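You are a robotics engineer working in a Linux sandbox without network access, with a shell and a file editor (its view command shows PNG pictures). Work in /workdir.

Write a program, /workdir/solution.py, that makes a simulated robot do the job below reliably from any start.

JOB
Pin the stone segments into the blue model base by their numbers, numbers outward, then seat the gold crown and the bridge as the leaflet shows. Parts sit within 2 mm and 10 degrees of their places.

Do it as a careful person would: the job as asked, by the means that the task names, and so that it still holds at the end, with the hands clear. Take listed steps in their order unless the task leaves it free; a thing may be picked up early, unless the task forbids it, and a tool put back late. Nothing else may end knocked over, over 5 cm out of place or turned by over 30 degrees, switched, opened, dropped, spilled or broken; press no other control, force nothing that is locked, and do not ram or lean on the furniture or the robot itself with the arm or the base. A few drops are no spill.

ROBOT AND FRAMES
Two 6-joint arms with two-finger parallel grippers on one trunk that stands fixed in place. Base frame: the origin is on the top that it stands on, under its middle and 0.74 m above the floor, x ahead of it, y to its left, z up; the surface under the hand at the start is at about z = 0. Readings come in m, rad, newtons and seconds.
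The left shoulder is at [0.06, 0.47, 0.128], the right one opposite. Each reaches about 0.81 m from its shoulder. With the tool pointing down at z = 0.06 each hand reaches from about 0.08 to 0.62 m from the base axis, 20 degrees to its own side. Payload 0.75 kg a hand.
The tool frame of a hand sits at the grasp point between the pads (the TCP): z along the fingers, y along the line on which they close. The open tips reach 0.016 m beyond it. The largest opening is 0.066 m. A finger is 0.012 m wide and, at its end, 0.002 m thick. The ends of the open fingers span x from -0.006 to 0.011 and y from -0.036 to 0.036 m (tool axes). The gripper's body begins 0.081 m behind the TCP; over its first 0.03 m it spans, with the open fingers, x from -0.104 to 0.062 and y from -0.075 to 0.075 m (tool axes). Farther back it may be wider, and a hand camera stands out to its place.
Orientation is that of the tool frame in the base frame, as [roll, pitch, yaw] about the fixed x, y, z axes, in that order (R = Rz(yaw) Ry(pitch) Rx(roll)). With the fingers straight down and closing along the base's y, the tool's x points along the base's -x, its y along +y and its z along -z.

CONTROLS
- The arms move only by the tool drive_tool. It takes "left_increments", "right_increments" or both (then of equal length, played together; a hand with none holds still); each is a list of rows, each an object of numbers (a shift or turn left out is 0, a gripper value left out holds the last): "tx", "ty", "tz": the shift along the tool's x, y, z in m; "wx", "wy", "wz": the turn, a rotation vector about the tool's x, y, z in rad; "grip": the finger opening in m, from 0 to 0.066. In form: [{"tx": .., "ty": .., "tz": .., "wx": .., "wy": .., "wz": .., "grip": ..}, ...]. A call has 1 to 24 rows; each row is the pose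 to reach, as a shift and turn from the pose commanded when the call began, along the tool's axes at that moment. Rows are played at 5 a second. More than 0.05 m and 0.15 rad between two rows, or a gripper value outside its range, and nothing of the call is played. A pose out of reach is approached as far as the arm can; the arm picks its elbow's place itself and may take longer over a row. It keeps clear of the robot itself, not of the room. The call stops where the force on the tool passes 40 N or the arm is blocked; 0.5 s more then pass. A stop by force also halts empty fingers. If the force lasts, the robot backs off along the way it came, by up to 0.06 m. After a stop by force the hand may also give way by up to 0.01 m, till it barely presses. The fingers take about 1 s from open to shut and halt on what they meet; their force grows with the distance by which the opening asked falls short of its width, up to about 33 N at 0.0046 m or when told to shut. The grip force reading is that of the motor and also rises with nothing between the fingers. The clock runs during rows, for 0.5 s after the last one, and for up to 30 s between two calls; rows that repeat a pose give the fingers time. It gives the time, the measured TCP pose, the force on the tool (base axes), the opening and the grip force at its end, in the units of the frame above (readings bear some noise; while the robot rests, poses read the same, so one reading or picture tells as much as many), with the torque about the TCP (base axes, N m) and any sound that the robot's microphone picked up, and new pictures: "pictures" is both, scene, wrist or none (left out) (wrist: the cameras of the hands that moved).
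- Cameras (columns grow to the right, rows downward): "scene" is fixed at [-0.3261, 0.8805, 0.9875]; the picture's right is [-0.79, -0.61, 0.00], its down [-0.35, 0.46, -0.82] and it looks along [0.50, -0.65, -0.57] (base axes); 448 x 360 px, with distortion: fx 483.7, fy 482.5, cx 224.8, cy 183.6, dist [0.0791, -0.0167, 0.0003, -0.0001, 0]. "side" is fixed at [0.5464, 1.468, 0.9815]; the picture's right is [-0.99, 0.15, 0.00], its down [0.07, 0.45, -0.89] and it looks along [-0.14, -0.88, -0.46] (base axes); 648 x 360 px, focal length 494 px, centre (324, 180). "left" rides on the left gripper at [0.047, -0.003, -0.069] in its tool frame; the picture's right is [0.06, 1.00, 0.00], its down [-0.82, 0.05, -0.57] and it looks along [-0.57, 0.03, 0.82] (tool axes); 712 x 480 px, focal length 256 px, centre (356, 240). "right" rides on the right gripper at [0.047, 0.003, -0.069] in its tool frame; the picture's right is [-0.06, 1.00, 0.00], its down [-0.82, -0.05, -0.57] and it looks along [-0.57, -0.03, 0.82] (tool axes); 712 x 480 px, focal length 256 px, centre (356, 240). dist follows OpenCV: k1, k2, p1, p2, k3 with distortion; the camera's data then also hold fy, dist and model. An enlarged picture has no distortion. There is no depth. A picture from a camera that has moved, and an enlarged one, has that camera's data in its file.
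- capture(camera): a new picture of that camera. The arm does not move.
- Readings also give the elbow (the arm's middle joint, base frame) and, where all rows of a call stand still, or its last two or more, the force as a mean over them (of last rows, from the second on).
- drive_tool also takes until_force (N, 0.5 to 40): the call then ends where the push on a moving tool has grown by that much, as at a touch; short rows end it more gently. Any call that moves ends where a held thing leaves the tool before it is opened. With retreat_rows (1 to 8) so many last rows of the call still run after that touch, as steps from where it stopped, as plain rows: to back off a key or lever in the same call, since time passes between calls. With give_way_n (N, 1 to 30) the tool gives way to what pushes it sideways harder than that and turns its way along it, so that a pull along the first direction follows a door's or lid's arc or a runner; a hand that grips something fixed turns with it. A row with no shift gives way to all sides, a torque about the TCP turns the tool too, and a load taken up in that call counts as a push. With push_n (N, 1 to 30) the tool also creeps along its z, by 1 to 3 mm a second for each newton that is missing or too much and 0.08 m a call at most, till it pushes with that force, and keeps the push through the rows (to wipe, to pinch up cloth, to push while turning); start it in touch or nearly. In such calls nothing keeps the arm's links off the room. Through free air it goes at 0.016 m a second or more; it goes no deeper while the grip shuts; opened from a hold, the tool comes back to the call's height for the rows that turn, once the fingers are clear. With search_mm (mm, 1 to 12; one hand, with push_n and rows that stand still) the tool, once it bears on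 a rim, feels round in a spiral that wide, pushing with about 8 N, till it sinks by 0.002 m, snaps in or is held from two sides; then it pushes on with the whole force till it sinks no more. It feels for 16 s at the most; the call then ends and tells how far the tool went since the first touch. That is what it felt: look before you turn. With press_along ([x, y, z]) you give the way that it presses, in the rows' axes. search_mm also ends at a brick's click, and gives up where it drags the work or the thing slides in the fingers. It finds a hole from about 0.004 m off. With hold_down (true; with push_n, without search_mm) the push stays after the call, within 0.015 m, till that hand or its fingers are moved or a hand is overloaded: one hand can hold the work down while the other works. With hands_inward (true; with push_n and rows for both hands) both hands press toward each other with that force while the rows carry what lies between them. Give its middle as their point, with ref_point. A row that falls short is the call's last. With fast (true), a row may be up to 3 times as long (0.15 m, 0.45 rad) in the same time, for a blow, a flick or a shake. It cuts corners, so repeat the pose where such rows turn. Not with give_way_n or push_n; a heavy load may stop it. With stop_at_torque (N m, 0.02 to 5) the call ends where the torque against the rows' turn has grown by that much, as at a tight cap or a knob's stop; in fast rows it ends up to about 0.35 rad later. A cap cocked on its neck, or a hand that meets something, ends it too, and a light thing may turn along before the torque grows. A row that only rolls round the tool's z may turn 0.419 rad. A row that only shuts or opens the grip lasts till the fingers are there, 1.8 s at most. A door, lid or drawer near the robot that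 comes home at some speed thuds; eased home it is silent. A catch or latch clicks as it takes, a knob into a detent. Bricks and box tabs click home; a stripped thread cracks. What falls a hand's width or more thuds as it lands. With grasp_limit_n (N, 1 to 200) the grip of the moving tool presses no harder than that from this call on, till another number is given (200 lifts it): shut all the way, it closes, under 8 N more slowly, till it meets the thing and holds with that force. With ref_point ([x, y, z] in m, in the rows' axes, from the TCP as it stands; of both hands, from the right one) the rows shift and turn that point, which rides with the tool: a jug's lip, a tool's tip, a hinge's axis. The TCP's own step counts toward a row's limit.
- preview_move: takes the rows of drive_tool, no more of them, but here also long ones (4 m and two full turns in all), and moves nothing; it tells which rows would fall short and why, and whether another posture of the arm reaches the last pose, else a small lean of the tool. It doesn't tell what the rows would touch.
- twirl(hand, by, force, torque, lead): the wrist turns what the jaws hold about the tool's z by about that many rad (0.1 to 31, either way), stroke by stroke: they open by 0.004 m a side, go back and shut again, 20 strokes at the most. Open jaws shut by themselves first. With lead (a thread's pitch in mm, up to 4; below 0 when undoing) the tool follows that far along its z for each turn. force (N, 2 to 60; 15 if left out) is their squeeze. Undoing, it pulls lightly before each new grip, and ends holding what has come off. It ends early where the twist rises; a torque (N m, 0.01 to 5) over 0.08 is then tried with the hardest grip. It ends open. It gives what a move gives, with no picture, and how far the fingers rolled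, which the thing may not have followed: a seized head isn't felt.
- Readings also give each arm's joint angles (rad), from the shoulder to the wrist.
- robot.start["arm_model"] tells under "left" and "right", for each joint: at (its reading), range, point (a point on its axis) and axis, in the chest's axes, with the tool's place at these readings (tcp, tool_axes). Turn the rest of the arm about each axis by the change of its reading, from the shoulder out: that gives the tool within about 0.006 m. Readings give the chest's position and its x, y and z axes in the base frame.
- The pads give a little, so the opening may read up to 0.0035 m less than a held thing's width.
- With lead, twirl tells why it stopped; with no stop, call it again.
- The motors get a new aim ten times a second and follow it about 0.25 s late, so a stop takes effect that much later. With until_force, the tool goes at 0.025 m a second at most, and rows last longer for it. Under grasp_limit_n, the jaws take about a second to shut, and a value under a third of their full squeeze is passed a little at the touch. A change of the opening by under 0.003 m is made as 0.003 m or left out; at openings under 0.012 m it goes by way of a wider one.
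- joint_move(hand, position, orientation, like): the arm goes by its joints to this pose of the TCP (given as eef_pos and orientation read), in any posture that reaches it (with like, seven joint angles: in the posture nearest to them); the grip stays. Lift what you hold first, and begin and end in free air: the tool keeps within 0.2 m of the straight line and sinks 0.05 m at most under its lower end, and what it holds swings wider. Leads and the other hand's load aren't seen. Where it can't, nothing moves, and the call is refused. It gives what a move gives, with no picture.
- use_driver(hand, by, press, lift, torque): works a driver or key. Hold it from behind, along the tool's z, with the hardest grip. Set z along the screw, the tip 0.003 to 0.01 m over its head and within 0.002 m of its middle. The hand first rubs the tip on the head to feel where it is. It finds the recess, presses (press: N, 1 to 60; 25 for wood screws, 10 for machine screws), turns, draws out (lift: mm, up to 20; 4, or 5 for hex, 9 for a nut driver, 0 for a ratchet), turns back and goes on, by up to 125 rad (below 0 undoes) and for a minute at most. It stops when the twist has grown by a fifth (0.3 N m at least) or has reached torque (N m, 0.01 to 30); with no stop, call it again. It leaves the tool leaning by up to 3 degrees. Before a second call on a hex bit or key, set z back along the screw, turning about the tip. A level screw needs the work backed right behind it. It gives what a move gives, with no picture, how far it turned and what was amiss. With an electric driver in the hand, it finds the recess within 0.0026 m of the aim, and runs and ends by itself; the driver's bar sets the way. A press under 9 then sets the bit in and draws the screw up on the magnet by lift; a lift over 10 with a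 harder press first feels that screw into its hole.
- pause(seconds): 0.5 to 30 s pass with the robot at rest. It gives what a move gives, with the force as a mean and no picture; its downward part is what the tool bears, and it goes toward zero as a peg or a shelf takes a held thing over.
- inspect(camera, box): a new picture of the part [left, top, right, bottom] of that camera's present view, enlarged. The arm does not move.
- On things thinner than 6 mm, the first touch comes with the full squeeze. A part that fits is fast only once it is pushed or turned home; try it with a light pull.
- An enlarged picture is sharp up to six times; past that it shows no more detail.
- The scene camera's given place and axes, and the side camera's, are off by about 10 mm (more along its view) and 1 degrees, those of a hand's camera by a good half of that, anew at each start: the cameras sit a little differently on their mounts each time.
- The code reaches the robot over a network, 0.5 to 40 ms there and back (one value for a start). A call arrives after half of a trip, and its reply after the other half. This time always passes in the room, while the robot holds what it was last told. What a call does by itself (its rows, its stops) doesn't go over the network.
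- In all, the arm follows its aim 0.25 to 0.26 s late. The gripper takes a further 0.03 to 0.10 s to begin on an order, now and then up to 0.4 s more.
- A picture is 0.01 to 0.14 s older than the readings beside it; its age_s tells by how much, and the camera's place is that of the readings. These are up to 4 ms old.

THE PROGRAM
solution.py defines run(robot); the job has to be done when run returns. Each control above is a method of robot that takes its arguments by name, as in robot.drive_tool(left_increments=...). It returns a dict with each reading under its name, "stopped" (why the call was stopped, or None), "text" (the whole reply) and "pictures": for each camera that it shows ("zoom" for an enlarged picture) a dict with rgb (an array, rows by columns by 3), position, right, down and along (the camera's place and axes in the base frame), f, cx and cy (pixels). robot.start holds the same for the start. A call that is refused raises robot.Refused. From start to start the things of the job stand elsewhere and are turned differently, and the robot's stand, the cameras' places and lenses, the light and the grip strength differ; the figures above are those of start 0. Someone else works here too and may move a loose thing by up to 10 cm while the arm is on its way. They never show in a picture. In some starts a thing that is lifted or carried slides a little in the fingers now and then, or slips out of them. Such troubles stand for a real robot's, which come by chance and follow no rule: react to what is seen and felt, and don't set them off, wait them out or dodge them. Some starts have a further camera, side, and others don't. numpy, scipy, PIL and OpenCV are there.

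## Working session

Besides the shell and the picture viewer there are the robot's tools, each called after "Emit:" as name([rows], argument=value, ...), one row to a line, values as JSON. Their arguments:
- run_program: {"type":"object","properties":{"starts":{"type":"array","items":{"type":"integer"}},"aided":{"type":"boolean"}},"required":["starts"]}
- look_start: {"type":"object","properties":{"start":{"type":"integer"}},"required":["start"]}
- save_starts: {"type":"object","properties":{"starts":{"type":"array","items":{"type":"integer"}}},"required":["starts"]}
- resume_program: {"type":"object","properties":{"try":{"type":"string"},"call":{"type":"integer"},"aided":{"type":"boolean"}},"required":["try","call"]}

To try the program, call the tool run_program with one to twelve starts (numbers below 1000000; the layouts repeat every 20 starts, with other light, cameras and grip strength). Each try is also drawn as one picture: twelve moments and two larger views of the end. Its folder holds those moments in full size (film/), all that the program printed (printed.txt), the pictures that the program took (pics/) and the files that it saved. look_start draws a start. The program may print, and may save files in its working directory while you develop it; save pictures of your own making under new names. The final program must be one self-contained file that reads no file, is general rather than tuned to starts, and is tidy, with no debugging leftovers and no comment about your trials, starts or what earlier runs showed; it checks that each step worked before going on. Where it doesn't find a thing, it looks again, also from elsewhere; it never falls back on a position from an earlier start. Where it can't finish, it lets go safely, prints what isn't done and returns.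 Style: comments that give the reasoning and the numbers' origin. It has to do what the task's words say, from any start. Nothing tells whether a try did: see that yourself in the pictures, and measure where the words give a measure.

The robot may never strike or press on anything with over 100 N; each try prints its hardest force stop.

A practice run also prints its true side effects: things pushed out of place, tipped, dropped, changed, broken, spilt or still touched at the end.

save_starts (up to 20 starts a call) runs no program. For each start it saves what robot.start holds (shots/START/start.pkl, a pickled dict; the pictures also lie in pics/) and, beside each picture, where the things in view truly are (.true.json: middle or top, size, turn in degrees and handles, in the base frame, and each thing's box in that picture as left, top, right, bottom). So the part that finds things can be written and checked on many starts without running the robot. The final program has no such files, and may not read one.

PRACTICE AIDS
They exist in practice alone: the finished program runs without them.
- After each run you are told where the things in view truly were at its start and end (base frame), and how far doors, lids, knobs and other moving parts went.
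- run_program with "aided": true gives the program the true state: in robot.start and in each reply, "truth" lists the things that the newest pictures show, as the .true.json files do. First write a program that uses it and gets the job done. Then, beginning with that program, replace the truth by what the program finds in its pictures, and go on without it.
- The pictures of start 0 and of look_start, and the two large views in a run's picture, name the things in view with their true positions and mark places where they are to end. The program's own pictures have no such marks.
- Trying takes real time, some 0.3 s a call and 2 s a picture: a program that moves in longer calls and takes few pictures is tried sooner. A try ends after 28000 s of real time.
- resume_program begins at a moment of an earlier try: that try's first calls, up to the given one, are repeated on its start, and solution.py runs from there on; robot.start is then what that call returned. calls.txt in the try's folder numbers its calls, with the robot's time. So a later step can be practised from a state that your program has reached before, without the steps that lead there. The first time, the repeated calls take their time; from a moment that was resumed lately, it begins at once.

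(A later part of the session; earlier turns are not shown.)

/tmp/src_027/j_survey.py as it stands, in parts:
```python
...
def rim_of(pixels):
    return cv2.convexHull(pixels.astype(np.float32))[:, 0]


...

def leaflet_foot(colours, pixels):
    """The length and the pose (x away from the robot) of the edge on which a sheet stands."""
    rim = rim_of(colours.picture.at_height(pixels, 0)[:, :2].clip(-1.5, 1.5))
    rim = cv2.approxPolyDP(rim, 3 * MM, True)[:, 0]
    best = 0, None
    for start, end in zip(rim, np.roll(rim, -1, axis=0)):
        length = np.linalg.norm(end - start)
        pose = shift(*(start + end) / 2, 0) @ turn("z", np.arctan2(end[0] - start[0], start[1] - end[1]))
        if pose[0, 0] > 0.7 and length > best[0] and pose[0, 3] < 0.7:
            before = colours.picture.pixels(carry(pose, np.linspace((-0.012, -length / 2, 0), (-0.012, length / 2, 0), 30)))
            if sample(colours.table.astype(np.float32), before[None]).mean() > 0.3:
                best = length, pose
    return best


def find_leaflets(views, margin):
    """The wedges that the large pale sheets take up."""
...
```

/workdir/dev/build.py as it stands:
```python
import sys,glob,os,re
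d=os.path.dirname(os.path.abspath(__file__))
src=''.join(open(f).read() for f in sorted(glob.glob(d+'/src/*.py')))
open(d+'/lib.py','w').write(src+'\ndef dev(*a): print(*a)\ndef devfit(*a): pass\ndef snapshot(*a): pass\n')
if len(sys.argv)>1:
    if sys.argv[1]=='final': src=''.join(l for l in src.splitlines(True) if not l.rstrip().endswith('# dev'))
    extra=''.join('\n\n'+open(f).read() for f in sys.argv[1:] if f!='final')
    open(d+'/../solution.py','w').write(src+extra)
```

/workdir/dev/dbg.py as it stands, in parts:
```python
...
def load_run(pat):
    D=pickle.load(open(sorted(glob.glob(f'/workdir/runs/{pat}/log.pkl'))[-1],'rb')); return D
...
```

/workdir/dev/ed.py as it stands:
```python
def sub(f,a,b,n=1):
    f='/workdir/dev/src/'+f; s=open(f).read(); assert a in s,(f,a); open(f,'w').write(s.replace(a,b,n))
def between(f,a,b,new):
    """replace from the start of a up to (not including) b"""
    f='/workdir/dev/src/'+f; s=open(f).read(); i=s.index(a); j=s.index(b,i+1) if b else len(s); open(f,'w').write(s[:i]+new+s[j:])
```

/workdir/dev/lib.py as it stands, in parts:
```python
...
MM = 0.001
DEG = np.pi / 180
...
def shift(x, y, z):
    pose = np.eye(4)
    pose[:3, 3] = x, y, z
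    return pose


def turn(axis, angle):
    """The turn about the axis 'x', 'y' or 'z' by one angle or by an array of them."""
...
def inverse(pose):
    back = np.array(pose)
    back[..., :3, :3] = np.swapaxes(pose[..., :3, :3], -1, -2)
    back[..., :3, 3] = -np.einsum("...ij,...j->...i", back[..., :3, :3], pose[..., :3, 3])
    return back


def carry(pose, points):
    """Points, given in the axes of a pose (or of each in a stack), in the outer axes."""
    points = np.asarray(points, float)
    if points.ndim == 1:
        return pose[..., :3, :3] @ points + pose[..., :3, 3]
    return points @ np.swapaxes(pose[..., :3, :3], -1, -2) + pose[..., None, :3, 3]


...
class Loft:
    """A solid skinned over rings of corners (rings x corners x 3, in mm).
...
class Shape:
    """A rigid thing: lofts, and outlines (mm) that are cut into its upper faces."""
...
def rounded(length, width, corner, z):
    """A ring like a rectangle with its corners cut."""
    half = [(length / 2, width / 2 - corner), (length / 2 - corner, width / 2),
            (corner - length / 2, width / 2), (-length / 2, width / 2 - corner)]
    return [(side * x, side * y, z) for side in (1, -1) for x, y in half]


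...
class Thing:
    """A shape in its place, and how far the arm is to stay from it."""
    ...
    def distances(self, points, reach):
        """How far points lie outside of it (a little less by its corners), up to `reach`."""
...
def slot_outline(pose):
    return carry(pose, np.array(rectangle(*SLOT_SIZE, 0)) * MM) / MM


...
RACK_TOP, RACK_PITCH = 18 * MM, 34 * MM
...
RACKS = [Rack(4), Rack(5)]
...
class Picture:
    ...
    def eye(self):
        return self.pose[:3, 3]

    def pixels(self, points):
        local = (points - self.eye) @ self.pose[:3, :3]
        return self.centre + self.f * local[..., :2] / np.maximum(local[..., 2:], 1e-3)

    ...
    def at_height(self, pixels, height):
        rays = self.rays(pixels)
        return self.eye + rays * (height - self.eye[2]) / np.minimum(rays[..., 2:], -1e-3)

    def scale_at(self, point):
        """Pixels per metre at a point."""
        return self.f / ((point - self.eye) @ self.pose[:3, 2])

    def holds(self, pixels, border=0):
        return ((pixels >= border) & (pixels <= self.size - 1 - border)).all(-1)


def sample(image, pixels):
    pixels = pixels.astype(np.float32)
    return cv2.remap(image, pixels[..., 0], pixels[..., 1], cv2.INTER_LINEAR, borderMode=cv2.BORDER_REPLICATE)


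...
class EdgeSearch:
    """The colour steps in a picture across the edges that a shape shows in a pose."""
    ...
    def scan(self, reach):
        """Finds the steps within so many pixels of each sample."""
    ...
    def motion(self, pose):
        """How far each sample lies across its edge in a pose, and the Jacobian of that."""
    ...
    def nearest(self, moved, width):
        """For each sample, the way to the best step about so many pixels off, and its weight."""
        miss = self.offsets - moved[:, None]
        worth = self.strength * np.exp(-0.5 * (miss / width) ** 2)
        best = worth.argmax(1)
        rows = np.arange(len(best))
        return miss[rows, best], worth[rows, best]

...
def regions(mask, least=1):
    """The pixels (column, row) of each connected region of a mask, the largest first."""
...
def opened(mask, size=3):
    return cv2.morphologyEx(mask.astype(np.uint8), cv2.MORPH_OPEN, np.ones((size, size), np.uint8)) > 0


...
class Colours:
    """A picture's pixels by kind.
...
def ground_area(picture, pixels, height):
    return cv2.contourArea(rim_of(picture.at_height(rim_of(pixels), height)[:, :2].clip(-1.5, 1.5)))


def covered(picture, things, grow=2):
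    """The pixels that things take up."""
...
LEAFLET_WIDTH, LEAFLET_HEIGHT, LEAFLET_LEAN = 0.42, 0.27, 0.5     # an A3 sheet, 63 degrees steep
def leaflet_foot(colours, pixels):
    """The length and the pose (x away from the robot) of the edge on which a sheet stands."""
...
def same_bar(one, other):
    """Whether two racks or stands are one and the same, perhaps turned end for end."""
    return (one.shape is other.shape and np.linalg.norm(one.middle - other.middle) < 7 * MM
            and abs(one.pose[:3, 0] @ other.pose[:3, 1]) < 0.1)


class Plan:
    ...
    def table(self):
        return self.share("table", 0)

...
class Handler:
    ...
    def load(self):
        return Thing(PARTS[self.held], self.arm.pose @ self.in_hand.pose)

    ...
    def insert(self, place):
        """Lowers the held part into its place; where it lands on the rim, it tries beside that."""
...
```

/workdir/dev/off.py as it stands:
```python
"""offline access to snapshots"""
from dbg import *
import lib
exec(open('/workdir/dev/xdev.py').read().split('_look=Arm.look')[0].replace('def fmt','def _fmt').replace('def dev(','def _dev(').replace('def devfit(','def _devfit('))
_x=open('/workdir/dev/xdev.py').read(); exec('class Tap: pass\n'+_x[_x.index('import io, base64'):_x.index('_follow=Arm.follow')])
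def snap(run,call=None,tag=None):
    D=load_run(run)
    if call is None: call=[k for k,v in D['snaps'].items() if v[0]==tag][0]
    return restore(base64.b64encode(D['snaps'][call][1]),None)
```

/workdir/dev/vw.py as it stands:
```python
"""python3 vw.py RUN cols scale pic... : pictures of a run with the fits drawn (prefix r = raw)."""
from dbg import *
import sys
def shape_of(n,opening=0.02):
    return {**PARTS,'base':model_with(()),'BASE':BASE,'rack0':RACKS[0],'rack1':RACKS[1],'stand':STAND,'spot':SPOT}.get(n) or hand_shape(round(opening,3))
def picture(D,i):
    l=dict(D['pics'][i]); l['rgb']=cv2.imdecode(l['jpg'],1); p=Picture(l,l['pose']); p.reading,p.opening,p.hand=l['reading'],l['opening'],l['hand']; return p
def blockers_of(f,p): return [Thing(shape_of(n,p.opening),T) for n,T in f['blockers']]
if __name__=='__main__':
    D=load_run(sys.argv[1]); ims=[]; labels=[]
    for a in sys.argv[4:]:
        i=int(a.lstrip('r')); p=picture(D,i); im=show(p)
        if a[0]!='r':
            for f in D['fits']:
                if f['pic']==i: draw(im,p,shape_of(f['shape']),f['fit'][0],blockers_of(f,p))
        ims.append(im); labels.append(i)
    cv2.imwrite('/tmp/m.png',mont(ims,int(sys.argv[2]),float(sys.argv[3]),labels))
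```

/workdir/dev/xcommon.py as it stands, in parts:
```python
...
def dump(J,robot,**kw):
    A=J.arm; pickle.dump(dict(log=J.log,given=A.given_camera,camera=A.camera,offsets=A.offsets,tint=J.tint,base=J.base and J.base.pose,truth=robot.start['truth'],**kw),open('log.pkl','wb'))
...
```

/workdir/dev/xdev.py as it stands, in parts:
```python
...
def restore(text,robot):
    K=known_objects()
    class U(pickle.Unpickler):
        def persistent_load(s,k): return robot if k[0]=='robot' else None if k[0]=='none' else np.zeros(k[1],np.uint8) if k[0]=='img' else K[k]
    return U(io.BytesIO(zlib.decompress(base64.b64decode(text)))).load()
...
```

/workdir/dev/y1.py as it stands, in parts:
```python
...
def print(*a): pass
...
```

View /tmp/m.png

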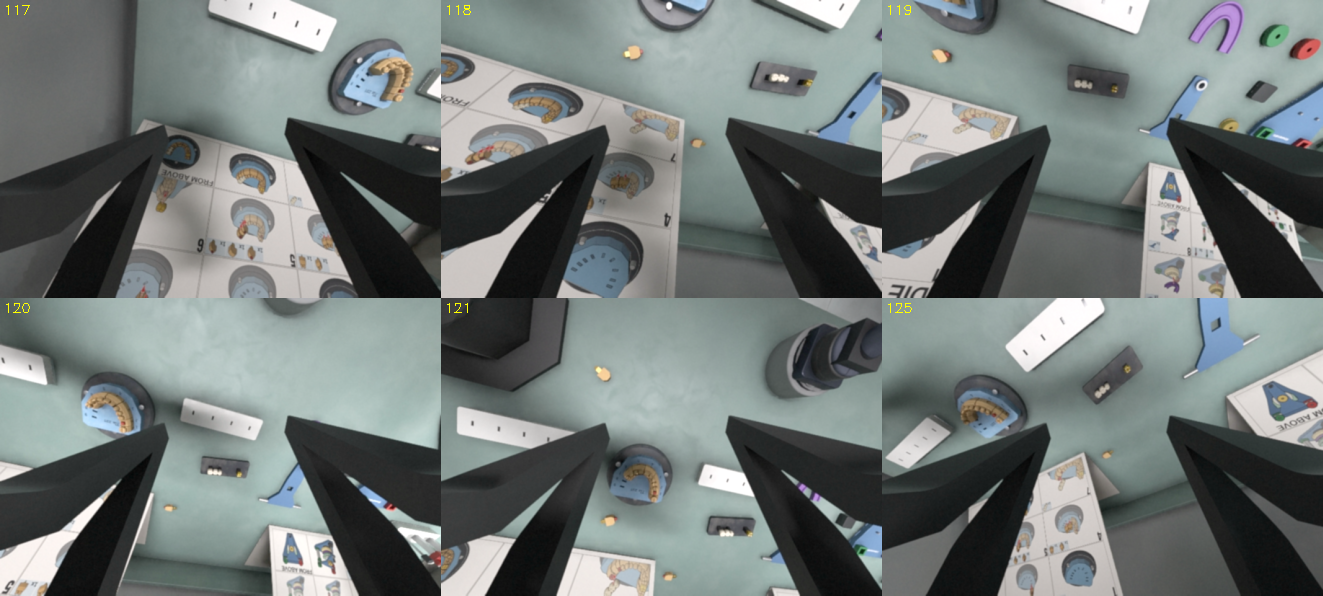

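```bash
cd /workdir/dev; cat > /tmp/t3.py <<'E'
import sys; sys.path.insert(0,'/workdir/dev')
from off import *
from vw import picture
np.set_printoptions(precision=3,suppress=True,linewidth=200)
run='027_start12'; D=load_run(run)
J=snap(run,call=457); S=J.scene
for l in S.leaflets:
    y=l.shape.corners[:,1]; print(carry(l.pose,[(0,y.min(),0),(0,y.max(),0)]))
for i in (117,118,119,120,121,123,124,125,126,127):
    p=picture(D,i); p.load=np.zeros((0,3)); c=Colours(p,D['tint'])
    P=np.array([0.471,-0.10,0.004]); px=p.pixels(P); 
    if not p.holds(px): print(i,'out'); continue
    u,v=px.round().astype(int); w=np.s_[max(v-12,0):v+12,max(u-12,0):u+12]
    cov=covered(p,S.leaflets,4)
    print(i,px,'warm',c.warm[w].sum(),'free',(c.warm&c.free)[w].sum(),'clear',(c.warm&c.free&~cov)[w].sum(),'slant %.2f'%(np.linalg.norm((P-p.eye)[:2])/p.eye[2]),'scale',p.scale_at(P))
E
python3 /tmp/t3.py
```

```text
[[ 0.418 -0.559  0.   ]
 [ 0.438 -0.091  0.   ]]
[[ 0.464 -0.08   0.   ]
 [ 0.494  0.581  0.   ]]
117 [556.042 305.502] warm 0 free 0 clear 0 slant 1.37 scale 683.1132422576596
118 [413.047 229.17 ] warm 233 free 233 clear 0 slant 0.52 scale 816.1555534585343
119 [252.376 218.513] warm 0 free 0 clear 0 slant 0.88 scale 742.4489906390489
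120 [274.053 337.098] warm 145 free 145 clear 0 slant 1.12 scale 667.3993858371522
121 [367.226 446.822] warm 199 free 199 clear 0 slant 1.27 scale 737.5457099602203
123 out
124 [499.849 153.044] warm 374 free 374 clear 0 slant 0.45 scale 985.0558264291059
125 [362.742 251.431] warm 150 free 150 clear 0 slant 0.90 scale 677.5731798687207
126 [453.246 335.772] warm 154 free 154 clear 0 slant 1.12 scale 676.29485879479
127 [647.807 400.138] warm 2 free 0 clear 0 slant 1.23 scale 958.1468021231769
```

```bash
cd /workdir/dev; sed -n 1,60p src/e_vision.py; grep -n "def rests" -A26 src/k_recognition.py
```

```text
# ---------------------------------------------------------------------------
# Pictures, and fitting a model's edges to them
# ---------------------------------------------------------------------------

class Picture:
    """A picture of the hand camera and the camera's pose (x right, y down, z along)."""

    def __init__(self, data, pose):
        self.raw = data["rgb"]  # dev
        self.rgb = cv2.GaussianBlur(data["rgb"].astype(np.float32), (0, 0), 0.8)
        self.size = np.array(self.rgb.shape[1::-1])
        self.f, self.centre = data["f"], np.array([data["cx"], data["cy"]]) - 0.5
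        self.pose = pose

    @property
    def eye(self):
        return self.pose[:3, 3]

    def pixels(self, points):
        local = (points - self.eye) @ self.pose[:3, :3]
        return self.centre + self.f * local[..., :2] / np.maximum(local[..., 2:], 1e-3)

    def rays(self, pixels):
        flat = (np.asarray(pixels, float) - self.centre) / self.f
        return np.concatenate([flat, np.ones_like(flat[..., :1])], -1) @ self.pose[:3, :3].T

    def at_height(self, pixels, height):
        rays = self.rays(pixels)
        return self.eye + rays * (height - self.eye[2]) / np.minimum(rays[..., 2:], -1e-3)

    def scale_at(self, point):
        """Pixels per metre at a point."""
        return self.f / ((point - self.eye) @ self.pose[:3, 2])

    def holds(self, pixels, border=0):
        return ((pixels >= border) & (pixels <= self.size - 1 - border)).all(-1)


def sample(image, pixels):
    pixels = pixels.astype(np.float32)
    return cv2.remap(image, pixels[..., 0], pixels[..., 1], cv2.INTER_LINEAR, borderMode=cv2.BORDER_REPLICATE)


def spread(distance, angle):
    """A pose's covariance from standard deviations (each one number, or one per axis)."""
    return np.diag(np.concatenate([np.broadcast_to(distance, 3), np.broadcast_to(angle, 3)]) ** 2)


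@dataclass
class Fit:
    """A pose with its covariance; `match` is the share of the model's edges that were found."""
    pose: np.ndarray
    cov: np.ndarray
    match: float = 0.0
    count: int = 0


def hidden(picture, points, blockers):
15:def rests(name):
16-    """The ways in which a part rests: upright, on an end (a cut face), on a side or upside down."""
17-    if name in SEGMENTS:
18-        left, right = (cut[2] * DEG for cut in CUTS[name])
19-        downs = [(0, 0, -1), (-np.cos(left), -np.sin(left), 0), (np.cos(right), np.sin(right), 0), (0, 1, 0), (0, -1, 0)]
20-    elif name == "crown":
21-        downs = [(0, 0, -1), (1, 0, 0), (0, 1, 0), (0, 0, 1)]
22-    else:
23-        downs = [(0, 0, -1), (0, 1, 0), (0, -1, 0), (0, 0, 1)]
24-    return np.array([resting(PARTS[name], down) for down in downs])
25-
26-
27-def error_of(name, pose, goal):
28-    """How far (m, rad) a part's pose is from another; the crown looks the same after half a turn."""
29-    middle = shift(*PARTS[name].middle)
30-    halves = (0, np.pi) if name == "crown" else (0,)
31-    return min((gap_between(pose @ middle, goal @ middle @ turn("z", half)) for half in halves), key=lambda gap: gap[1])
32-
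33-
34-PAINTS = ("stone", "brass", "red", "gold", "white")
35-
36-
37-class View:
38-    """A picture in which parts are sought, and the things that may hide them."""
39-
40-    def __init__(self, colours, others):
41-        self.picture = colours.picture
```

```bash
cd /workdir/dev; cp lib.py /tmp/lib_old.py; cat > /tmp/e1.py <<'E'
import sys; sys.path.insert(0,'/workdir/dev')
from ed import *
between('j_survey.py','def find_leaflets(','def same_bar(','''def leaflet_ends(views, pose):
    """How far a sheet may reach along its foot: over what shows as paper, and not where the table shows instead."""
    along = np.arange(-210, 210) * LEAFLET_WIDTH / 210
    points = carry(pose, [[(LEAFLET_LEAN * z, y, z) for z in np.linspace(0.01, 0.15, 15)] for y in along])
    paper = table = 0
    for colours in views:
        pixels = colours.picture.pixels(points)
        paper += (sample(colours.pale.astype(np.float32), pixels) * colours.picture.holds(pixels)).sum(1)
        table += (sample(colours.table.astype(np.float32), pixels) * colours.picture.holds(pixels)).sum(1)
    scores = np.convolve((paper - table) / (paper + table + 3), np.ones(210), "valid")
    # What no view shows of it may be on either side.
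    starts = along[np.flatnonzero(scores > scores.max() - 1)]
    return starts[0], starts[-1] + LEAFLET_WIDTH


def find_leaflets(views, margin):
    """The wedges that the large pale sheets take up."""
    feet, leaflets = [], []
    for colours in views:
        paper = cv2.morphologyEx(colours.pale.astype(np.uint8), cv2.MORPH_CLOSE, np.ones((5, 5), np.uint8))
        feet += [leaflet_foot(colours, pixels) for pixels in regions(opened(paper), 400)
                 if ground_area(colours.picture, pixels, 0) > 0.016]
    profile = np.array([(0, 0), (LEAFLET_LEAN * LEAFLET_HEIGHT, LEAFLET_HEIGHT), (0.2, 0)])
    for length, pose in sorted(feet, key=lambda foot: -foot[0]):
        if length > 0.06 and all(other.distances(pose[None, :3, 3], 1.0)[0] > 0.04 for other in leaflets):
            rings = [[(x / MM, y / MM, z / MM) for x, z in profile] for y in leaflet_ends(views, pose)]
            leaflets.append(Thing(Shape([Loft(rings, "white", spacing=30)]), pose, margin))
    return leaflets


''')
E
python3 /tmp/e1.py; python3 build.py; cat > /tmp/t4.py <<'E'
import sys,re,glob; sys.path.insert(0,'/workdir/dev')
from off import *
from vw import picture
np.set_printoptions(precision=3,suppress=True,linewidth=200)
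for r in sorted(glob.glob('/workdir/runs/027_start*'))+sorted(glob.glob('/workdir/runs/026_start*')):
    run=r.split('/')[-1]; D=load_run(run)
    T={}
    for c,tr in D['truths']:
        for t in tr:
            if 'leaflet' in t['name']: T[round(t['centre'][1],2)]=t
    tt=[]
    for t in T.values():
        a=t['yaw']*DEG; d=np.array([np.cos(a),np.sin(a)]); n=np.array([-d[1],d[0]]); n*=np.sign(n[0]); c=np.array(t['centre'][:2])-n*t['size'][1]/2
        tt.append(sorted([c-d*.21,c+d*.21],key=lambda p:p[1]))
    wide=[i for i,p in enumerate(D['pics']) if p['f']<270]
    groups=np.split(wide,np.flatnonzero(np.diff(wide)>1)+1)
    out=[]
    for g in list(groups[:4]):
        V=[]
        for i in g:
            p=picture(D,i); p.load=np.zeros((0,3)); V.append(Colours(p,D['tint']))
        s=''
        for l in find_leaflets(V,0):
            y=l.shape.corners[:,1]; e=carry(l.pose,[(0,y.min(),0),(0,y.max(),0)])[:,:2]
            t=min(tt,key=lambda t:np.linalg.norm(np.mean(t,0)-e.mean(0))); err=((e-t)*1000).round().astype(int).ravel()
            s+=str(err.tolist()).replace(' ','') if np.linalg.norm(np.mean(t,0)-e.mean(0))<.25 else '?%.2f..%.2f'%tuple(e[:,1])
        out.append('%d:%s'%(len(g),s))
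    print(run[4:],' '.join(out))
E
python3 /tmp/t4.py
```

```text
start11 1:[-3,-28,20,-20] 5:[9,5,6,7] 5:[32,0,-32,-8]?0.12..0.54 2:
start12 1:[-2,3,3,139] 5:[6,-9,9,-4] 5:[6,-7,9,-1][14,-10,33,-3] 5:[12,-11,14,-3][14,-14,23,0]
start13 1:[-23,-84,-19,44] 5:[15,-11,20,-5] 5:[8,-12,13,-7][28,-15,35,-9] 1:
start14 1:[25,-3,-15,0] 5:[18,1,10,5] 2: 5:[11,0,4,4]?-0.17..0.28
start15 1:[3,9,-10,11] 5:[12,-6,12,-2]
start16 1:[-8,21,5,26] 5:[6,-10,17,-5]
start17 1:[17,9,-3,14] 5:[10,0,10,7] 2:
start18 1:[-16,10,0,14] 5:[9,-7,17,-4] 5:[10,-10,15,-5][76,215,75,245] 1:
start19 1:[16,-23,0,45] 5:[11,-2,16,2] 2: 1:
start2 1:[17,-12,24,-10] 5:[7,0,6,4] 2: 1:?-0.98..-0.55
start9 1:[19,-10,13,-5] 5:[6,5,-1,8] 2: 1:
start10 1:[41,-14,10,-9] 5:[5,16,-7,17] 1: 5:[-3,14,-14,16][-15,9,-25,16]
start2 1:[16,-12,25,-10] 5:[9,0,7,5] 2:?-0.97..-0.54 2:
start4 1:[30,1,26,93] 5:[8,4,1,10] 5:[0,5,-5,11][-2,2,-17,8] 5:[8,2,-1,10][-6,-1,-9,13]
start5 1:[8,-21,-11,-15] 5:[21,6,21,10] 2: 1:
start6 1:[31,-38,21,0] 5:[4,2,1,4] 2: 2:
start7 1:[36,-105,17,13] 5:[-3,7,-12,12] 5:[-3,8,-14,13] 5:[-3,8,-14,13]?-0.18..0.24
start8 1:[8,-98,5,13] 5:[12,6,12,10] 5:[11,5,6,8]?0.16..0.59 1:
start9 1:[20,-9,11,-6] 5:[6,7,-2,8] 2: 1:
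```

```bash
cd /workdir/dev; cat > /tmp/e1.py <<'E'
import sys; sys.path.insert(0,'/workdir/dev')
from ed import *
sub('j_survey.py','def leaflet_ends(views, pose):','def leaflet_ends(views, pose, others):')
sub('j_survey.py','''        pixels = colours.picture.pixels(points)
        paper += (sample(colours.pale.astype(np.float32), pixels) * colours.picture.holds(pixels)).sum(1)
        table += (sample(colours.table.astype(np.float32), pixels) * colours.picture.holds(pixels)).sum(1)
''','''        picture = colours.picture
        pixels = picture.pixels(points)
        paper += (sample((colours.pale & ~covered(picture, others)).astype(np.float32), pixels) * picture.holds(pixels)).sum(1)
        table += (sample(colours.table.astype(np.float32), pixels) * picture.holds(pixels)).sum(1)
''')
sub('j_survey.py','leaflet_ends(views, pose)]','leaflet_ends(views, pose, leaflets)]')
E
python3 /tmp/e1.py; python3 build.py; python3 /tmp/t4.py | sed -E 's/ [12]:( |$)/ /g' | grep -E "\?|\]\["
```

```text
start11 1:[-3,-28,20,-20] 5:[9,5,6,7] 5:[32,0,-32,-8]?0.12..0.54 
start12 1:[-2,3,3,139] 5:[6,-9,9,-4] 5:[6,-7,9,-1][14,-10,33,-3] 5:[12,-11,14,-3][14,-14,23,0]
start13 1:[-23,-84,-19,44] 5:[15,-11,20,-5] 5:[8,-12,13,-7][28,-15,35,-9] 
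start14 1:[25,-3,-15,0] 5:[18,1,10,5] 5:[11,0,4,4][8,-5,3,5]
start18 1:[-16,10,0,14] 5:[9,-7,17,-4] 5:[10,-10,15,-5]?0.15..0.58 
start2 1:[17,-12,24,-10] 5:[7,0,6,4] 1:?-0.98..-0.55
start10 1:[41,-14,10,-9] 5:[5,16,-7,17] 5:[-3,14,-14,16][-15,9,-25,16]
start2 1:[16,-12,25,-10] 5:[9,0,7,5] 2:?-0.97..-0.54 
start4 1:[30,1,26,93] 5:[8,4,1,10] 5:[0,5,-5,11][-2,2,-17,8] 5:[8,2,-1,10][-6,-1,-9,13]
start7 1:[36,-105,17,13] 5:[-3,7,-12,12] 5:[-3,8,-14,13] 5:[-3,8,-14,13][-15,6,-23,16]
start8 1:[8,-98,5,13] 5:[12,6,12,10] 5:[11,5,6,8]?0.16..0.59 
```

```bash
cd /workdir/dev; cat > /tmp/e1.py <<'E'
import sys; sys.path.insert(0,'/workdir/dev')
from ed import *
between('j_survey.py','def leaflet_foot(','def leaflet_ends(','''def leaflet_foot(colours, pixels):
    """The edge on which a sheet stands: how much of it shows, and its pose (x away from the robot)."""
    picture, best = colours.picture, (0, None)
    rim = cv2.approxPolyDP(rim_of(picture.at_height(pixels, 0)[:, :2].clip(-1.5, 1.5)), 3 * MM, True)[:, 0]
    for start, end in zip(rim, np.roll(rim, -1, axis=0)):
        length = np.linalg.norm(end - start)
        pose = shift(*(start + end) / 2, 0) @ turn("z", np.arctan2(end[0] - start[0], start[1] - end[1]))
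        if pose[0, 0] > 0.7 and pose[0, 3] < 0.7:
            before, behind = (picture.pixels(carry(pose, np.linspace((x, -length / 2, 0), (x, length / 2, 0), 60)))[None]
                              for x in (-8 * MM, 8 * MM))
            shown = length * (sample(colours.table.astype(np.float32), before) * sample(colours.pale.astype(np.float32), behind)).mean()
            best = max(best, (shown, pose), key=lambda foot: foot[0])
    return best


''')
sub('j_survey.py','if length > 0.06 and','if length > 0.04 and')
E
python3 /tmp/e1.py; python3 build.py; python3 /tmp/t4.py | sed -E 's/ [12]:( |$)/ /g'
```

```text
start11 1:[-3,-28,20,-20] 5:[9,5,6,7]?0.12..0.54 5:?0.12..0.54[1,3,9,8] 
start12 1:[-2,3,3,139] 5:[6,-9,9,-4] 5:[6,-7,9,-1][14,-10,33,-3] 5:[12,-11,14,-3][14,-14,23,0]
start13 1:[-23,-84,-19,44] 5:[15,-11,20,-5][25,-13,67,-7] 5:[12,-12,14,-7][28,-15,35,-9] 
start14 1:[25,-3,-15,0] 5:[18,1,10,5] 5:[11,0,4,4][8,-5,3,5]
start15 1:[3,9,-10,11] 5:[12,-6,12,-2]
start16 1:[-8,21,5,26] 5:[6,-10,17,-5]
start17 1:[17,9,-3,14] 5:[10,0,10,7] 
start18 1:[-16,10,0,14] 5:[6,-8,16,-4] 5:[10,-10,15,-5]?0.15..0.58 
start19 1:[16,-23,0,45] 5:[11,-2,16,2] 1:
start2 1:[17,-12,24,-10] 5:[7,0,6,4] 1:?-0.98..-0.55
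start9 1:[19,-10,13,-5] 5:[6,5,-1,8] 1:
start10 1:[41,-14,10,-9] 5:[5,16,-7,17] 5:[-3,14,-14,16][-15,9,-25,16]
start2 1:[16,-12,25,-10] 5:[9,0,7,5] 2:?-0.97..-0.54 
start4 1:[30,1,26,93] 5:[8,4,1,10] 5:[0,5,-5,11][-2,2,-17,8] 5:[8,2,-1,10][-6,-1,-9,13]
start5 1:[8,-21,-11,-15] 5:[21,6,21,10] 1:
start6 1:[31,-38,21,0] 5:[4,2,1,4] 2:
start7 1:[36,-105,17,13] 5:[3,5,-9,12] 5:[2,4,-9,13] 5:[3,4,-7,15][-15,6,-23,16]
start8 1:[8,-98,5,13] 5:[12,6,12,10] 5:[11,5,6,8]?0.16..0.59 
start9 1:[20,-9,11,-6] 5:[6,7,-2,8] 1:
```

```bash
cd /workdir/dev; awk '/== 7/{f=1} /== 8/{f=0} f' ../runs/027_start14/dev.txt | grep -E "plan|left|grip|NOWAY|TROUBLE|SNAP|swung" | cut -c1-130 | head -50;  awk '/== 7/{f=1} /== 8/{f=0} f' ../runs/027_start2/dev.txt | grep -E "plan|left|grip|NOWAY|TROUBLE|SNAP|swung" | cut -c1-130 | head -30
```

```text
 598  850s p149 SNAP install 7
 604  850s p149  plan 7 cost 10.5 tilt 77 w 16 to table
 613  868s p150  grip 15.2 of 16.2 19.4
 625  886s p153   left (-0.9 -0.0 0.5 | 0.1 -0.4 -0.4)
 631  886s p153  plan 7 cost 10.3 tilt 90 w 16 to table
 639  905s p154  grip 15.2 of 16.2 19.5
 650  916s p157   left (-0.7 -0.4 -0.5 | 0.1 0.0 0.4)
 656  916s p157  plan 7 cost 10.1 tilt 90 w 16 to table
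 663  928s p158  grip 15.2 of 16.2 19.2
 674  940s p161   left (-0.7 -0.6 -0.5 | 0.1 -0.2 0.0)
 680  940s p161  plan 7 cost 10.2 tilt 90 w 16 to table
 688  956s p162  grip 15.2 of 16.2 18.0
 699  967s p165   left (-0.6 -0.2 -0.6 | 0.3 -0.2 0.1)
 705  967s p165  plan 7 cost 10.2 tilt 89 w 16 to table
 714  987s p166  grip 15.2 of 16.2 19.1
 725  998s p169   left (-1.0 0.7 -1.0 | -0.0 -0.7 -0.2)
 731  998s p169  plan 7 cost 10.2 tilt 90 w 16 to table
 739 1018s p170  grip 15.2 of 16.2 19.1
 750 1029s p173   left (-0.7 -0.0 0.4 | 0.2 -0.0 0.4)
 756 1029s p173  plan 7 cost 10.1 tilt 90 w 16 to table
 763 1043s p174  grip 15.2 of 16.2 20.0
 774 1055s p177   left (-0.8 -0.1 0.3 | 0.3 -0.3 0.1)
 780 1055s p177  plan 7 cost 10.2 tilt 90 w 16 to table
 787 1067s p178  grip 15.2 of 16.2 19.2
 798 1079s p181   left (-0.7 0.1 -0.3 | 0.3 -0.1 0.2)
 804 1079s p181  plan 7 cost 10.2 tilt 90 w 16 to table
 811 1092s p182  grip 15.2 of 16.2 18.6
 822 1104s p185   left (-0.6 -0.5 0.0 | 0.2 -0.4 0.4)
 826 1104s p185  plan 7 cost 8.0 tilt 55 w 16 to rack
 833 1117s p186  grip 15.2 of 16.2 17.9
 842 1129s p189 SNAP insert 7
 857 1144s p193   left (1.8 -0.3 -0.3 | -0.3 1.3 0.1)
 859 1144s p193  plan 7 cost 1.9 tilt 11 w 16 to base
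 867 1161s p194  grip 15.2 of 16.2 19.2
 875 1169s p197 SNAP insert 7
 405  572s p106 SNAP install 7
 411  572s p106  plan 7 cost 9.9 tilt 90 w 16 to table
 418  591s p107  grip 15.1 of 16.2 19.7
 429  604s p110   left (0.9 0.2 0.8 | -0.2 0.4 0.2)
 435  604s p110  plan 7 cost 9.9 tilt 90 w 16 to table
 442  618s p111  grip 15.1 of 16.2 20.2
 453  630s p114   left (0.8 0.8 1.9 | 0.2 0.5 0.2)
 459  630s p114  plan 7 cost 9.9 tilt 90 w 16 to table
 466  647s p115  grip 15.1 of 16.2 20.1
 477  658s p118   left (1.1 0.1 -0.0 | -0.2 0.6 0.0)
 483  658s p118  plan 7 cost 10.0 tilt 90 w 16 to table
 490  672s p119  grip 15.1 of 16.2 20.0
 501  684s p122   left (1.1 1.3 0.9 | -0.2 -0.0 1.3)
 505  684s p122  plan 7 cost 7.2 tilt 55 w 16 to rack
 512  697s p123  grip 15.1 of 16.2 18.3
 521  709s p126 SNAP insert 7
 533  720s p130   left (-0.5 -0.1 -0.4 | 0.1 1.1 0.0)
 535  720s p130  plan 7 cost 1.9 tilt 11 w 16 to base
 542  734s p131  grip 15.1 of 16.2 19.3
 550  742s p134 SNAP insert 7
```

```bash
cd /workdir/dev; cat > /tmp/t5.py <<'E'
import sys,re,glob; sys.path.insert(0,'/workdir/dev')
from off import *
rows=[]
for r in sorted(glob.glob('/workdir/runs/027_start*'))+sorted(glob.glob('/workdir/runs/026_start*')):
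    run=r.split('/')[-1]; D=load_run(run); L=D['lines']
    for c,(tag,b) in D['snaps'].items():
        if not tag.startswith('insert'): continue
        H,place=restore(base64.b64encode(b),None)
        i=[k for k,l in enumerate(L) if l.startswith('%4d '%c) and 'SNAP insert' in l][0]
        ins=[];seen=None;ok=False
        for l in L[i+1:]:
            x=re.sub(r' *\d+ +\d+s p-?\d+ ','',l,1)
            v=lambda:[float(a) for a in re.findall(r'-?\d+\.\d*',x)][:3]
            if x.startswith('  in'): ins.append(v())
            elif x.startswith('  seen'): seen=v()
            elif x.startswith(('  left','  check')): ok=True;break
            elif x.startswith(('TROUBLE','NOWAY')): break
        hand=inverse(H.in_hand.pose); eye=carry(hand,H.arm.camera[:3,3]); tilt=np.degrees(np.arccos(-hand[2,2])); sgn=np.sign(eye[0])
        el=np.degrees(np.arctan2(eye[2]+11*MM,np.hypot(*eye[:2])))
        base=place.holder is H.scene.base
        rows.append((base,round(tilt),round(el),str(H.held),run[4:],len(ins),ok,seen and round(seen[0]*sgn,1),seen and seen[1],[(round(a[0]*sgn,1),a[2]) for a in ins],abs(hand[1,1])>.7))
pickle.dump(rows,open('/tmp/rows.pkl','wb'))
from collections import defaultdict
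G=defaultdict(list)
for r in rows: G[r[0],r[3] in('crown','bridge'),int(round(r[2]/12)*12)].append(r)
for k in sorted(G):
    g=G[k]; s=[r[7] for r in g if r[6] and r[7] is not None]
    print('base' if k[0] else 'rack','cap' if k[1] else '','elev',k[2],'n',len(g),'tilts',sorted({int(round(r[1]/6)*6) for r in g}),'tries',np.bincount([r[5] for r in g]).tolist(),'fail',sum(not r[6] for r in g),'x toward cam %.2f +- %.2f'%(np.mean(s),np.std(s)) if s else '')
for r in rows:
    if r[5]>3: print(r)
E
python3 /tmp/t5.py | sed 's/np.float64//g' | cut -c1-260
```

```text
rack  elev 12 n 23 tilts [48, 54, 60] tries [0, 7, 3, 5, 1, 0, 4, 0, 0, 0, 3] fail 2 x toward cam -0.48 +- 0.88
rack  elev 24 n 16 tilts [48, 54] tries [0, 7, 1, 6, 1, 0, 1] fail 3 x toward cam -0.73 +- 0.68
rack  elev 48 n 1 tilts [12] tries [0, 1] fail 0 x toward cam -0.50 +- 0.00
rack  elev 60 n 1 tilts [12] tries [0, 1] fail 0 x toward cam -0.50 +- 0.00
rack  elev 72 n 39 tilts [12, 42, 48, 54] tries [0, 31, 3, 3, 1, 0, 1] fail 3 x toward cam 0.03 +- 0.35
rack  elev 84 n 11 tilts [24, 36, 42] tries [0, 11] fail 2 x toward cam -0.13 +- 0.48
base  elev 12 n 11 tilts [54, 60] tries [0, 11] fail 0 x toward cam -0.22 +- 0.38
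base  elev 24 n 8 tilts [48, 54] tries [0, 8] fail 0 x toward cam -0.10 +- 0.35
base  elev 36 n 5 tilts [24, 30, 36] tries [0, 5] fail 0 x toward cam -0.38 +- 0.26
base  elev 48 n 9 tilts [12, 24] tries [0, 8, 1] fail 0 x toward cam -0.14 +- 0.22
base  elev 60 n 24 tilts [0, 6, 12] tries [0, 22, 1, 1] fail 1 x toward cam -0.15 +- 0.35
base  elev 72 n 91 tilts [0, 6, 12, 42, 48, 54] tries [0, 78, 7, 5, 1] fail 2 x toward cam -0.09 +- 0.32
base  elev 84 n 24 tilts [6, 12, 24, 36] tries [0, 22, 1, 0, 1] fail 0 x toward cam -0.21 +- 0.37
base cap elev 48 n 1 tilts [12] tries [0, 1] fail 0 x toward cam 0.00 +- 0.00
base cap elev 60 n 26 tilts [0, 12] tries [1, 22, 2, 0, 0, 0, 0, 0, 0, 0, 1] fail 2 x toward cam -0.06 +- 0.67
base cap elev 72 n 11 tilts [0, 12] tries [0, 7, 0, 1, 1, 0, 0, 0, 0, 0, 2] fail 2 x toward cam 0.22 +- 0.33
base cap elev 84 n 1 tilts [12] tries [0, 1] fail 0 x toward cam 0.10 +- 0.00
(False, 57, 16, '7', 'start11', 10, False, None, None, [((0.5), 10.7), ((0.2), 10.2), ((0.2), 10.0), ((0.2), 10.4), ((0.6), 10.4), ((-1.3), 10.3), ((0.6), 10.6), ((0.5), 10.3), ((2.1), 10.4), ((-2.6), 10.5)], np.True_)
(False, 42, 75, '7', 'start11', 4, True, (0.3), -0.2, [((0.1), 10.0), ((0.6), 10.0), ((-0.9), 9.9), ((0.9), 8.7)], np.True_)
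(False, 48, 25, '8', 'start11', 4, True, (-0.9), 0.1, [((-0.5), 10.4), ((1.8), 10.4), ((-0.5), 10.2), ((-0.6), 7.7)], np.True_)
(False, 57, 15, '7', 'start13', 10, False, None, None, [((-0.2), 10.2), ((1.3), 10.1), ((-1.5), 9.9), ((-0.3), 10.4), ((1.7), 10.0), ((-1.0), 10.0), ((0.5), 11.1), ((-1.4), 11.1), ((2.1), 10.5), ((-2.6), 10.6)], np.True_)
(False, 42, 76, '7', 'start13', 6, False, None, None, [((1.8), 10.7), ((1.6), 10.7), ((1.1), 9.6), ((1.0), 11.1), ((1.1), 11.0), ((0.7), 8.9)], np.True_)
(True, 1, 66, '3', 'start18', 4, True, (0.1), 0.2, [((-2.2), 10.7), ((-2.0), 10.4), ((-0.4), 9.8), ((0.6), 8.3)], np.True_)
(False, 55, 16, '7', 'start18', 6, True, (-1.0), -0.2, [((-0.3), 10.7), ((1.2), 10.4), ((-0.3), 10.4), ((0.4), 10.9), ((1.4), 11.0), ((-1.8), 7.9)], np.True_)
(False, 56, 15, '9', 'start18', 6, True, (-1.8), 0.1, [((0.3), 10.1), ((0.3), 10.3), ((-0.5), 10.2), ((-0.0), 10.5), ((1.5), 10.4), ((-1.9), 7.8)], np.True_)
(False, 55, 13, '2', 'start2', 4, True, (-1.0), 0.4, [((-0.3), 10.7), ((1.0), 10.5), ((-0.2), 10.5), ((-1.0), 7.8)], np.True_)
(False, 56, 11, '8', 'start2', 6, True, (-1.4), 0.2, [((-1.5), 10.4), ((1.0), 10.2), ((-0.5), 10.1), ((-0.2), 10.9), ((2.5), 10.6), ((-1.8), 7.9)], np.True_)
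(False, 48, 24, '8', 'start9', 6, True, (-1.0), 0.1, [((-0.0), 10.5), ((0.8), 10.5), ((-0.9), 10.4), ((0.2), 10.7), ((1.2), 10.5), ((-1.4), 6.9)], np.True_)
(True, 2, 69, 'crown', 'start10', 4, True, (0.4), -0.6, [((-1.6), 4.4), ((0.9), 1.9), ((-0.1), 2.4), ((0.5), 1.7)], np.True_)
(False, 55, 13, '7', 'start2', 10, True, (-1.1), 0.2, [((-1.0), 10.7), ((0.4), 10.3), ((-0.5), 10.3), ((0.2), 10.9), ((1.5), 11.0), ((-1.2), 10.7), ((0.8), 10.9), ((-0.5), 10.8), ((2.1), 10.9), ((-1.6), 7.8)], np.True_)
(False, 56, 9, '2', 'start5', 6, True, (-1.2), 0.2, [((-0.4), 10.6), ((1.4), 10.2), ((-0.9), 10.4), ((0.1), 11.1), ((1.7), 11.1), ((-1.8), 8.0)], np.True_)
(True, 12, 81, '4', 'start8', 4, True, (-0.2), -0.2, [((0.4), 11.1), ((1.7), 11.1), ((-1.6), 10.8), ((0.1), 8.0)], np.True_)
(True, 1, 66, 'crown', 'start8', 10, False, (-1.6), 0.2, [((-0.3), 4.5), ((-1.3), 2.9), ((-0.6), 4.2), ((-0.0), 2.7), ((-1.1), 2.6), ((0.6), 4.0), ((-0.3), 2.6), ((-0.6), 3.3), ((-1.1), 2.6), ((0.9), 6.8)], np.True_)
(True, 3, 64, 'crown', 'start8', 10, False, (-1.0), 0.1, [((0.1), 2.8), ((0.3), 3.2), ((0.1), 3.0), ((-0.1), 3.0), ((-1.7), 4.1), ((1.4), 3.2), ((-1.0), 2.6), ((1.0), 2.9), ((-0.5), 3.7), ((2.2), 5.1)], np.True_)
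(True, 1, 67, 'crown', 'start9', 10, False, None, None, [((1.3), 6.5), ((0.9), 6.1), ((0.3), 4.4), ((0.0), 4.1), ((2.9), 6.7), ((-2.3), 4.4), ((0.1), 4.2), ((-0.4), 4.2), ((2.6), 6.8), ((-2.9), 4.6)], np.True_)/tmp/t5.py:12: DeprecationWarning: 'count' is passed as positional argument
  x=re.sub(r' *\d+ +\d+s p-?\d+ ','',l,1)
```

```bash
cd /workdir/dev; sed -n 60,172p src/e_vision.py; python3 - <<'E'
import pickle,numpy as np
rows=pickle.load(open('/tmp/rows.pkl','rb'))
for base in (0,1):
    for lo,hi in ((0,35),(35,95)):
        z=[a[1] for r in rows if r[0]==base and r[3] not in('crown','bridge') and lo<=r[2]<hi for a in r[9] if a[1]>9.5]
        print(base,lo,len(z),np.round([np.mean(z),np.std(z)],2) if z else '')
E
```

```text
def hidden(picture, points, blockers):
    """Which points lie behind, or within half a millimetre of, any of some Things."""
    behind = np.zeros(len(points), bool)
    for blocker in blockers:
        back = inverse(blocker.pose)
        for loft in blocker.shape.lofts:
            behind |= hidden_by(loft, carry(back, picture.eye), carry(back, points), 0.5 * MM)
    return behind


class EdgeSearch:
    """The colour steps in a picture across the edges that a shape shows in a pose."""

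    def __init__(self, picture, shape, pose, blockers):
        shown, across = shape.shown_edges(carry(inverse(pose), picture.eye))
        points = carry(pose, shape.points[shown])
        keep = picture.holds(picture.pixels(points), 3) & ~hidden(picture, points, blockers)
        self.picture, self.shown = picture, shown[keep]
        self.local, self.trust = shape.points[self.shown], shape.trust[self.shown]
        self.pixels = picture.pixels(points[keep])
        sight = unit(points[keep] - picture.eye)
        across = across[keep] @ pose[:3, :3].T
        across -= sight * (across * sight).sum(1, keepdims=True)
        self.normals = unit((across @ picture.pose[:3, :3])[:, :2])

    def scan(self, reach):
        """Finds the steps within so many pixels of each sample."""
        steps = np.arange(-reach - 2, reach + 3.0)
        line = self.pixels[:, None] + steps[:, None] * self.normals[:, None]
        along = (self.normals[:, ::-1] * (1, -1))[:, None]
        colour = sum(sample(self.picture.rgb, line + k * along) for k in (-2, 0, 2)) / 3
        slope = np.linalg.norm(colour[:, 2:] - colour[:, :-2], axis=2)
        before, here, after = slope[:, :-2], slope[:, 1:-1], slope[:, 2:]
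        # A step counts in full from about a tenth of the brightness on; 2 grey levels are grain.
        contrast = np.maximum(here - 2, 0) / (colour[:, 2:-2].mean(2) + 15)
        self.strength = np.where((here >= before) & (here > after), contrast / (contrast + 0.08), 0)
        self.offsets = steps[2:-2] + np.clip(0.5 * (before - after) / np.minimum(before - 2 * here + after, -1e-6), -1, 1)

    def motion(self, pose):
        """How far each sample lies across its edge in a pose, and the Jacobian of that."""
        picture = self.picture
        points = carry(pose, self.local)
        pixels = picture.pixels(points)
        depth = (points - picture.eye) @ picture.pose[:3, 2]
        inward = -(self.normals * (pixels - picture.centre)).sum(1)
        pull = np.column_stack([picture.f * self.normals, inward]) / depth[:, None] @ picture.pose[:3, :3].T
        return ((pixels - self.pixels) * self.normals).sum(1), np.hstack([pull, np.cross(points - pose[:3, 3], pull)])

    def nearest(self, moved, width):
        """For each sample, the way to the best step about so many pixels off, and its weight."""
        miss = self.offsets - moved[:, None]
        worth = self.strength * np.exp(-0.5 * (miss / width) ** 2)
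        best = worth.argmax(1)
        rows = np.arange(len(best))
        return miss[rows, best], worth[rows, best]

    def contrasts(self, pose, slides):
        """How strong the steps are within 0.6 mm of the samples (0 to 1), for each of some shifts of the pose."""
        pixels = self.picture.pixels(carry(pose, self.local) + slides[:, None])
        across = 0.6 * MM * self.picture.scale_at(pose[:3, 3]) * self.normals
        one, other = (sample(self.picture.rgb, pixels + side * across) for side in (1, -1))
        contrast = np.linalg.norm(one - other, axis=2) / ((one + other).mean(2) / 2 + 15)
        return contrast / (contrast + 0.15) @ self.trust / self.trust.sum()

    def best_slide(self, reach):
        """The shift in the picture that lays the most samples on steps."""
        blur = max(1.0, reach / 12)
        worth = cv2.GaussianBlur(self.strength.astype(np.float32), (0, 0), blur, sigmaY=0.01)
        grid = np.arange(-reach, reach + 0.1, blur)
        slides = np.array([s for s in product(grid, grid) if np.hypot(*s) <= reach])
        column = np.round(slides @ self.normals.T).astype(int) + reach
        total = worth[np.arange(len(worth)), column] @ self.trust
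        return slides[np.argmax(total * np.exp(-0.15 * (slides ** 2).sum(1) / reach ** 2))]


def fit_edges(picture, shape, prior, blockers=(), start=None, width=None):
    """The likeliest pose of a shape, given a prior Fit and the edges in a picture.

    Blockers are the Things that may stand in front of it. The search begins at `start`
    and so many pixels wide, if these are given; else as the prior tells.
    """
    pose = prior.pose if start is None else start
    knowledge = np.linalg.inv(prior.cov)
    scale = picture.scale_at(pose[:3, 3])
    # Edges are found to half a pixel, and the models hold to about 0.08 mm.
    noise = np.hypot(0.5, 0.08 * MM * scale)
    cov = prior.cov
    for _ in range(3):
        search = EdgeSearch(picture, shape, pose, blockers)
        if len(search.shown) < 12:
            return Fit(prior.pose, prior.cov)
        moved, jacobian = search.motion(pose)
        if width is None:
            doubt = np.sqrt(np.einsum("ni,ij,nj->n", jacobian, cov, jacobian)).mean()
            width = np.clip(doubt, 2 * noise, 30)
            if start is None and doubt > 3 * noise:
                reach = int(min(3 * doubt, 90))
                search.scan(reach)
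                slide = picture.pose[:3, :2] @ search.best_slide(reach) / scale
                pose = nudged(pose, np.r_[slide, 0, 0, 0])
                width = max(0.35 * width, 2 * noise)
                continue
        search.scan(int(3 * width + 2))
        for _ in range(7):
            moved, jacobian = search.motion(pose)
            miss, worth = search.nearest(moved, width)
            # Neighbouring samples share their errors, so a whole outline counts as about 40.
            weight = worth * search.trust / np.hypot(noise, 0.3 * width) ** 2 * min(0.3, 80 / len(miss))
            cov = np.linalg.inv(knowledge + jacobian.T @ (weight[:, None] * jacobian))
            pose = nudged(pose, cov @ (jacobian.T @ (weight * miss) + knowledge @ step_between(pose, prior.pose)))
            width = max(0.8 * width, 1.5 * noise)
    worth = search.nearest(search.motion(pose)[0], 1.5 * noise)[1]
    return Fit(pose, cov, np.average(np.minimum(worth / 0.4, 1), weights=search.trust), len(worth))
0 0 89 [10.51  0.32]
0 35 17 [10.28  0.43]
1 0 0 
1 35 28 [10.77  0.42]
```

```bash
cd /workdir/dev; cat > /tmp/t6.py <<'E'
import sys,re,glob; sys.path.insert(0,'/workdir/dev')
from off import *
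from vw import picture,blockers_of
def rack(count,dw=0,dl=0,dh=0,slot=(0,0)):
    length=count*34+4
    slots=[shift((i-(count-1)/2)*RACK_PITCH,0,0) for i in range(count)]
    return Shape([Loft([rounded(length+dl,40+dw,3,z) for z in (-18-dh,0)],'white',crease=50*DEG,spacing=1.5)],[slot_outline(p) for p in slots])
# residuals by edge class
res=[]
for r in sorted(glob.glob('/workdir/runs/027_start*')):
    run=r.split('/')[-1]; D=load_run(run)
    for f in D['fits']:
        if f['shape'].startswith('rack') and f['fit'][2]>.7:
            p=picture(D,f['pic']); sh=RACKS[int(f['shape'][-1])]; pose=f['fit'][0]; B=blockers_of(f,p)
            s=EdgeSearch(p,sh,pose,B); s.scan(5); moved,Jac=s.motion(pose); miss,w=s.nearest(moved,1.5)
            L=s.local/MM; top=abs(L[:,2])<.01; bot=abs(L[:,2]+18)<.01; slot=top&(abs(L[:,1])<5)&(abs(L[:,0])<sh.length/MM/2-5)
            ylong=abs(abs(L[:,1])-20)<.01; xend=abs(abs(L[:,0])-sh.length/MM/2)<.01
            # parameter directions in local axes
            dirs=[np.outer(ylong*np.sign(L[:,1]),[0,.5,0]),np.outer(xend*np.sign(L[:,0]),[.5,0,0]),np.outer(bot,[0,0,-1.]),
                  np.outer(slot*np.sign((L[:,0]+sh.length/MM/2-2)%34-17)*(abs(abs((L[:,0]+sh.length/MM/2-2)%34-17)-1.65)<.01),[.5,0,0]),np.outer(slot*np.sign(L[:,1])*(abs(abs(L[:,1])-3.77)<.01),[0,.5,0])]
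            A=np.column_stack([(Jac[:,:3]*(d@pose[:3,:3].T)).sum(1)*MM for d in dirs])
            eye=carry(inverse(pose),p.eye); el=np.degrees(np.arctan2(eye[2],np.hypot(*eye[:2])))
            Jp=Jac*np.r_[[MM]*3,[DEG]*3]; M=np.hstack([A,Jp]); N=M.T@(w[:,None]*M); b=M.T@(w*miss)
            N[8,8]+=200;N[9,9]+=200
            S=N[:5,:5]-N[:5,5:]@np.linalg.solve(N[5:,5:],N[5:,:5]); bb=b[:5]-N[:5,5:]@np.linalg.solve(N[5:,5:],b[5:])
            res.append((run,el,S,bb,p.f,f['pic'],f['fit'][2],f['fit'][3]))
for lo,hi in ((0,35),(35,90)):
    for run in sorted({r[0] for r in res})+[None]:
        g=[r for r in res if lo<=r[1]<hi and run in (None,r[0])]
        if g: print(lo,run,len(g),np.linalg.solve(sum(r[2] for r in g)+np.eye(5)*3,sum(r[3] for r in g)).round(2),round(np.mean([r[4] for r in g])),[r[5] for r in g][:3])
E
python3 /tmp/t6.py
```

```text
Traceback (most recent call last):
  File "/tmp/t6.py", line 13, in <module>
    if f['shape'].startswith('rack') and f['fit'][2]>.7:
       ^^^^^^^^^^^^^^^^^^^^^
AttributeError: 'int' object has no attribute 'startswith'
```

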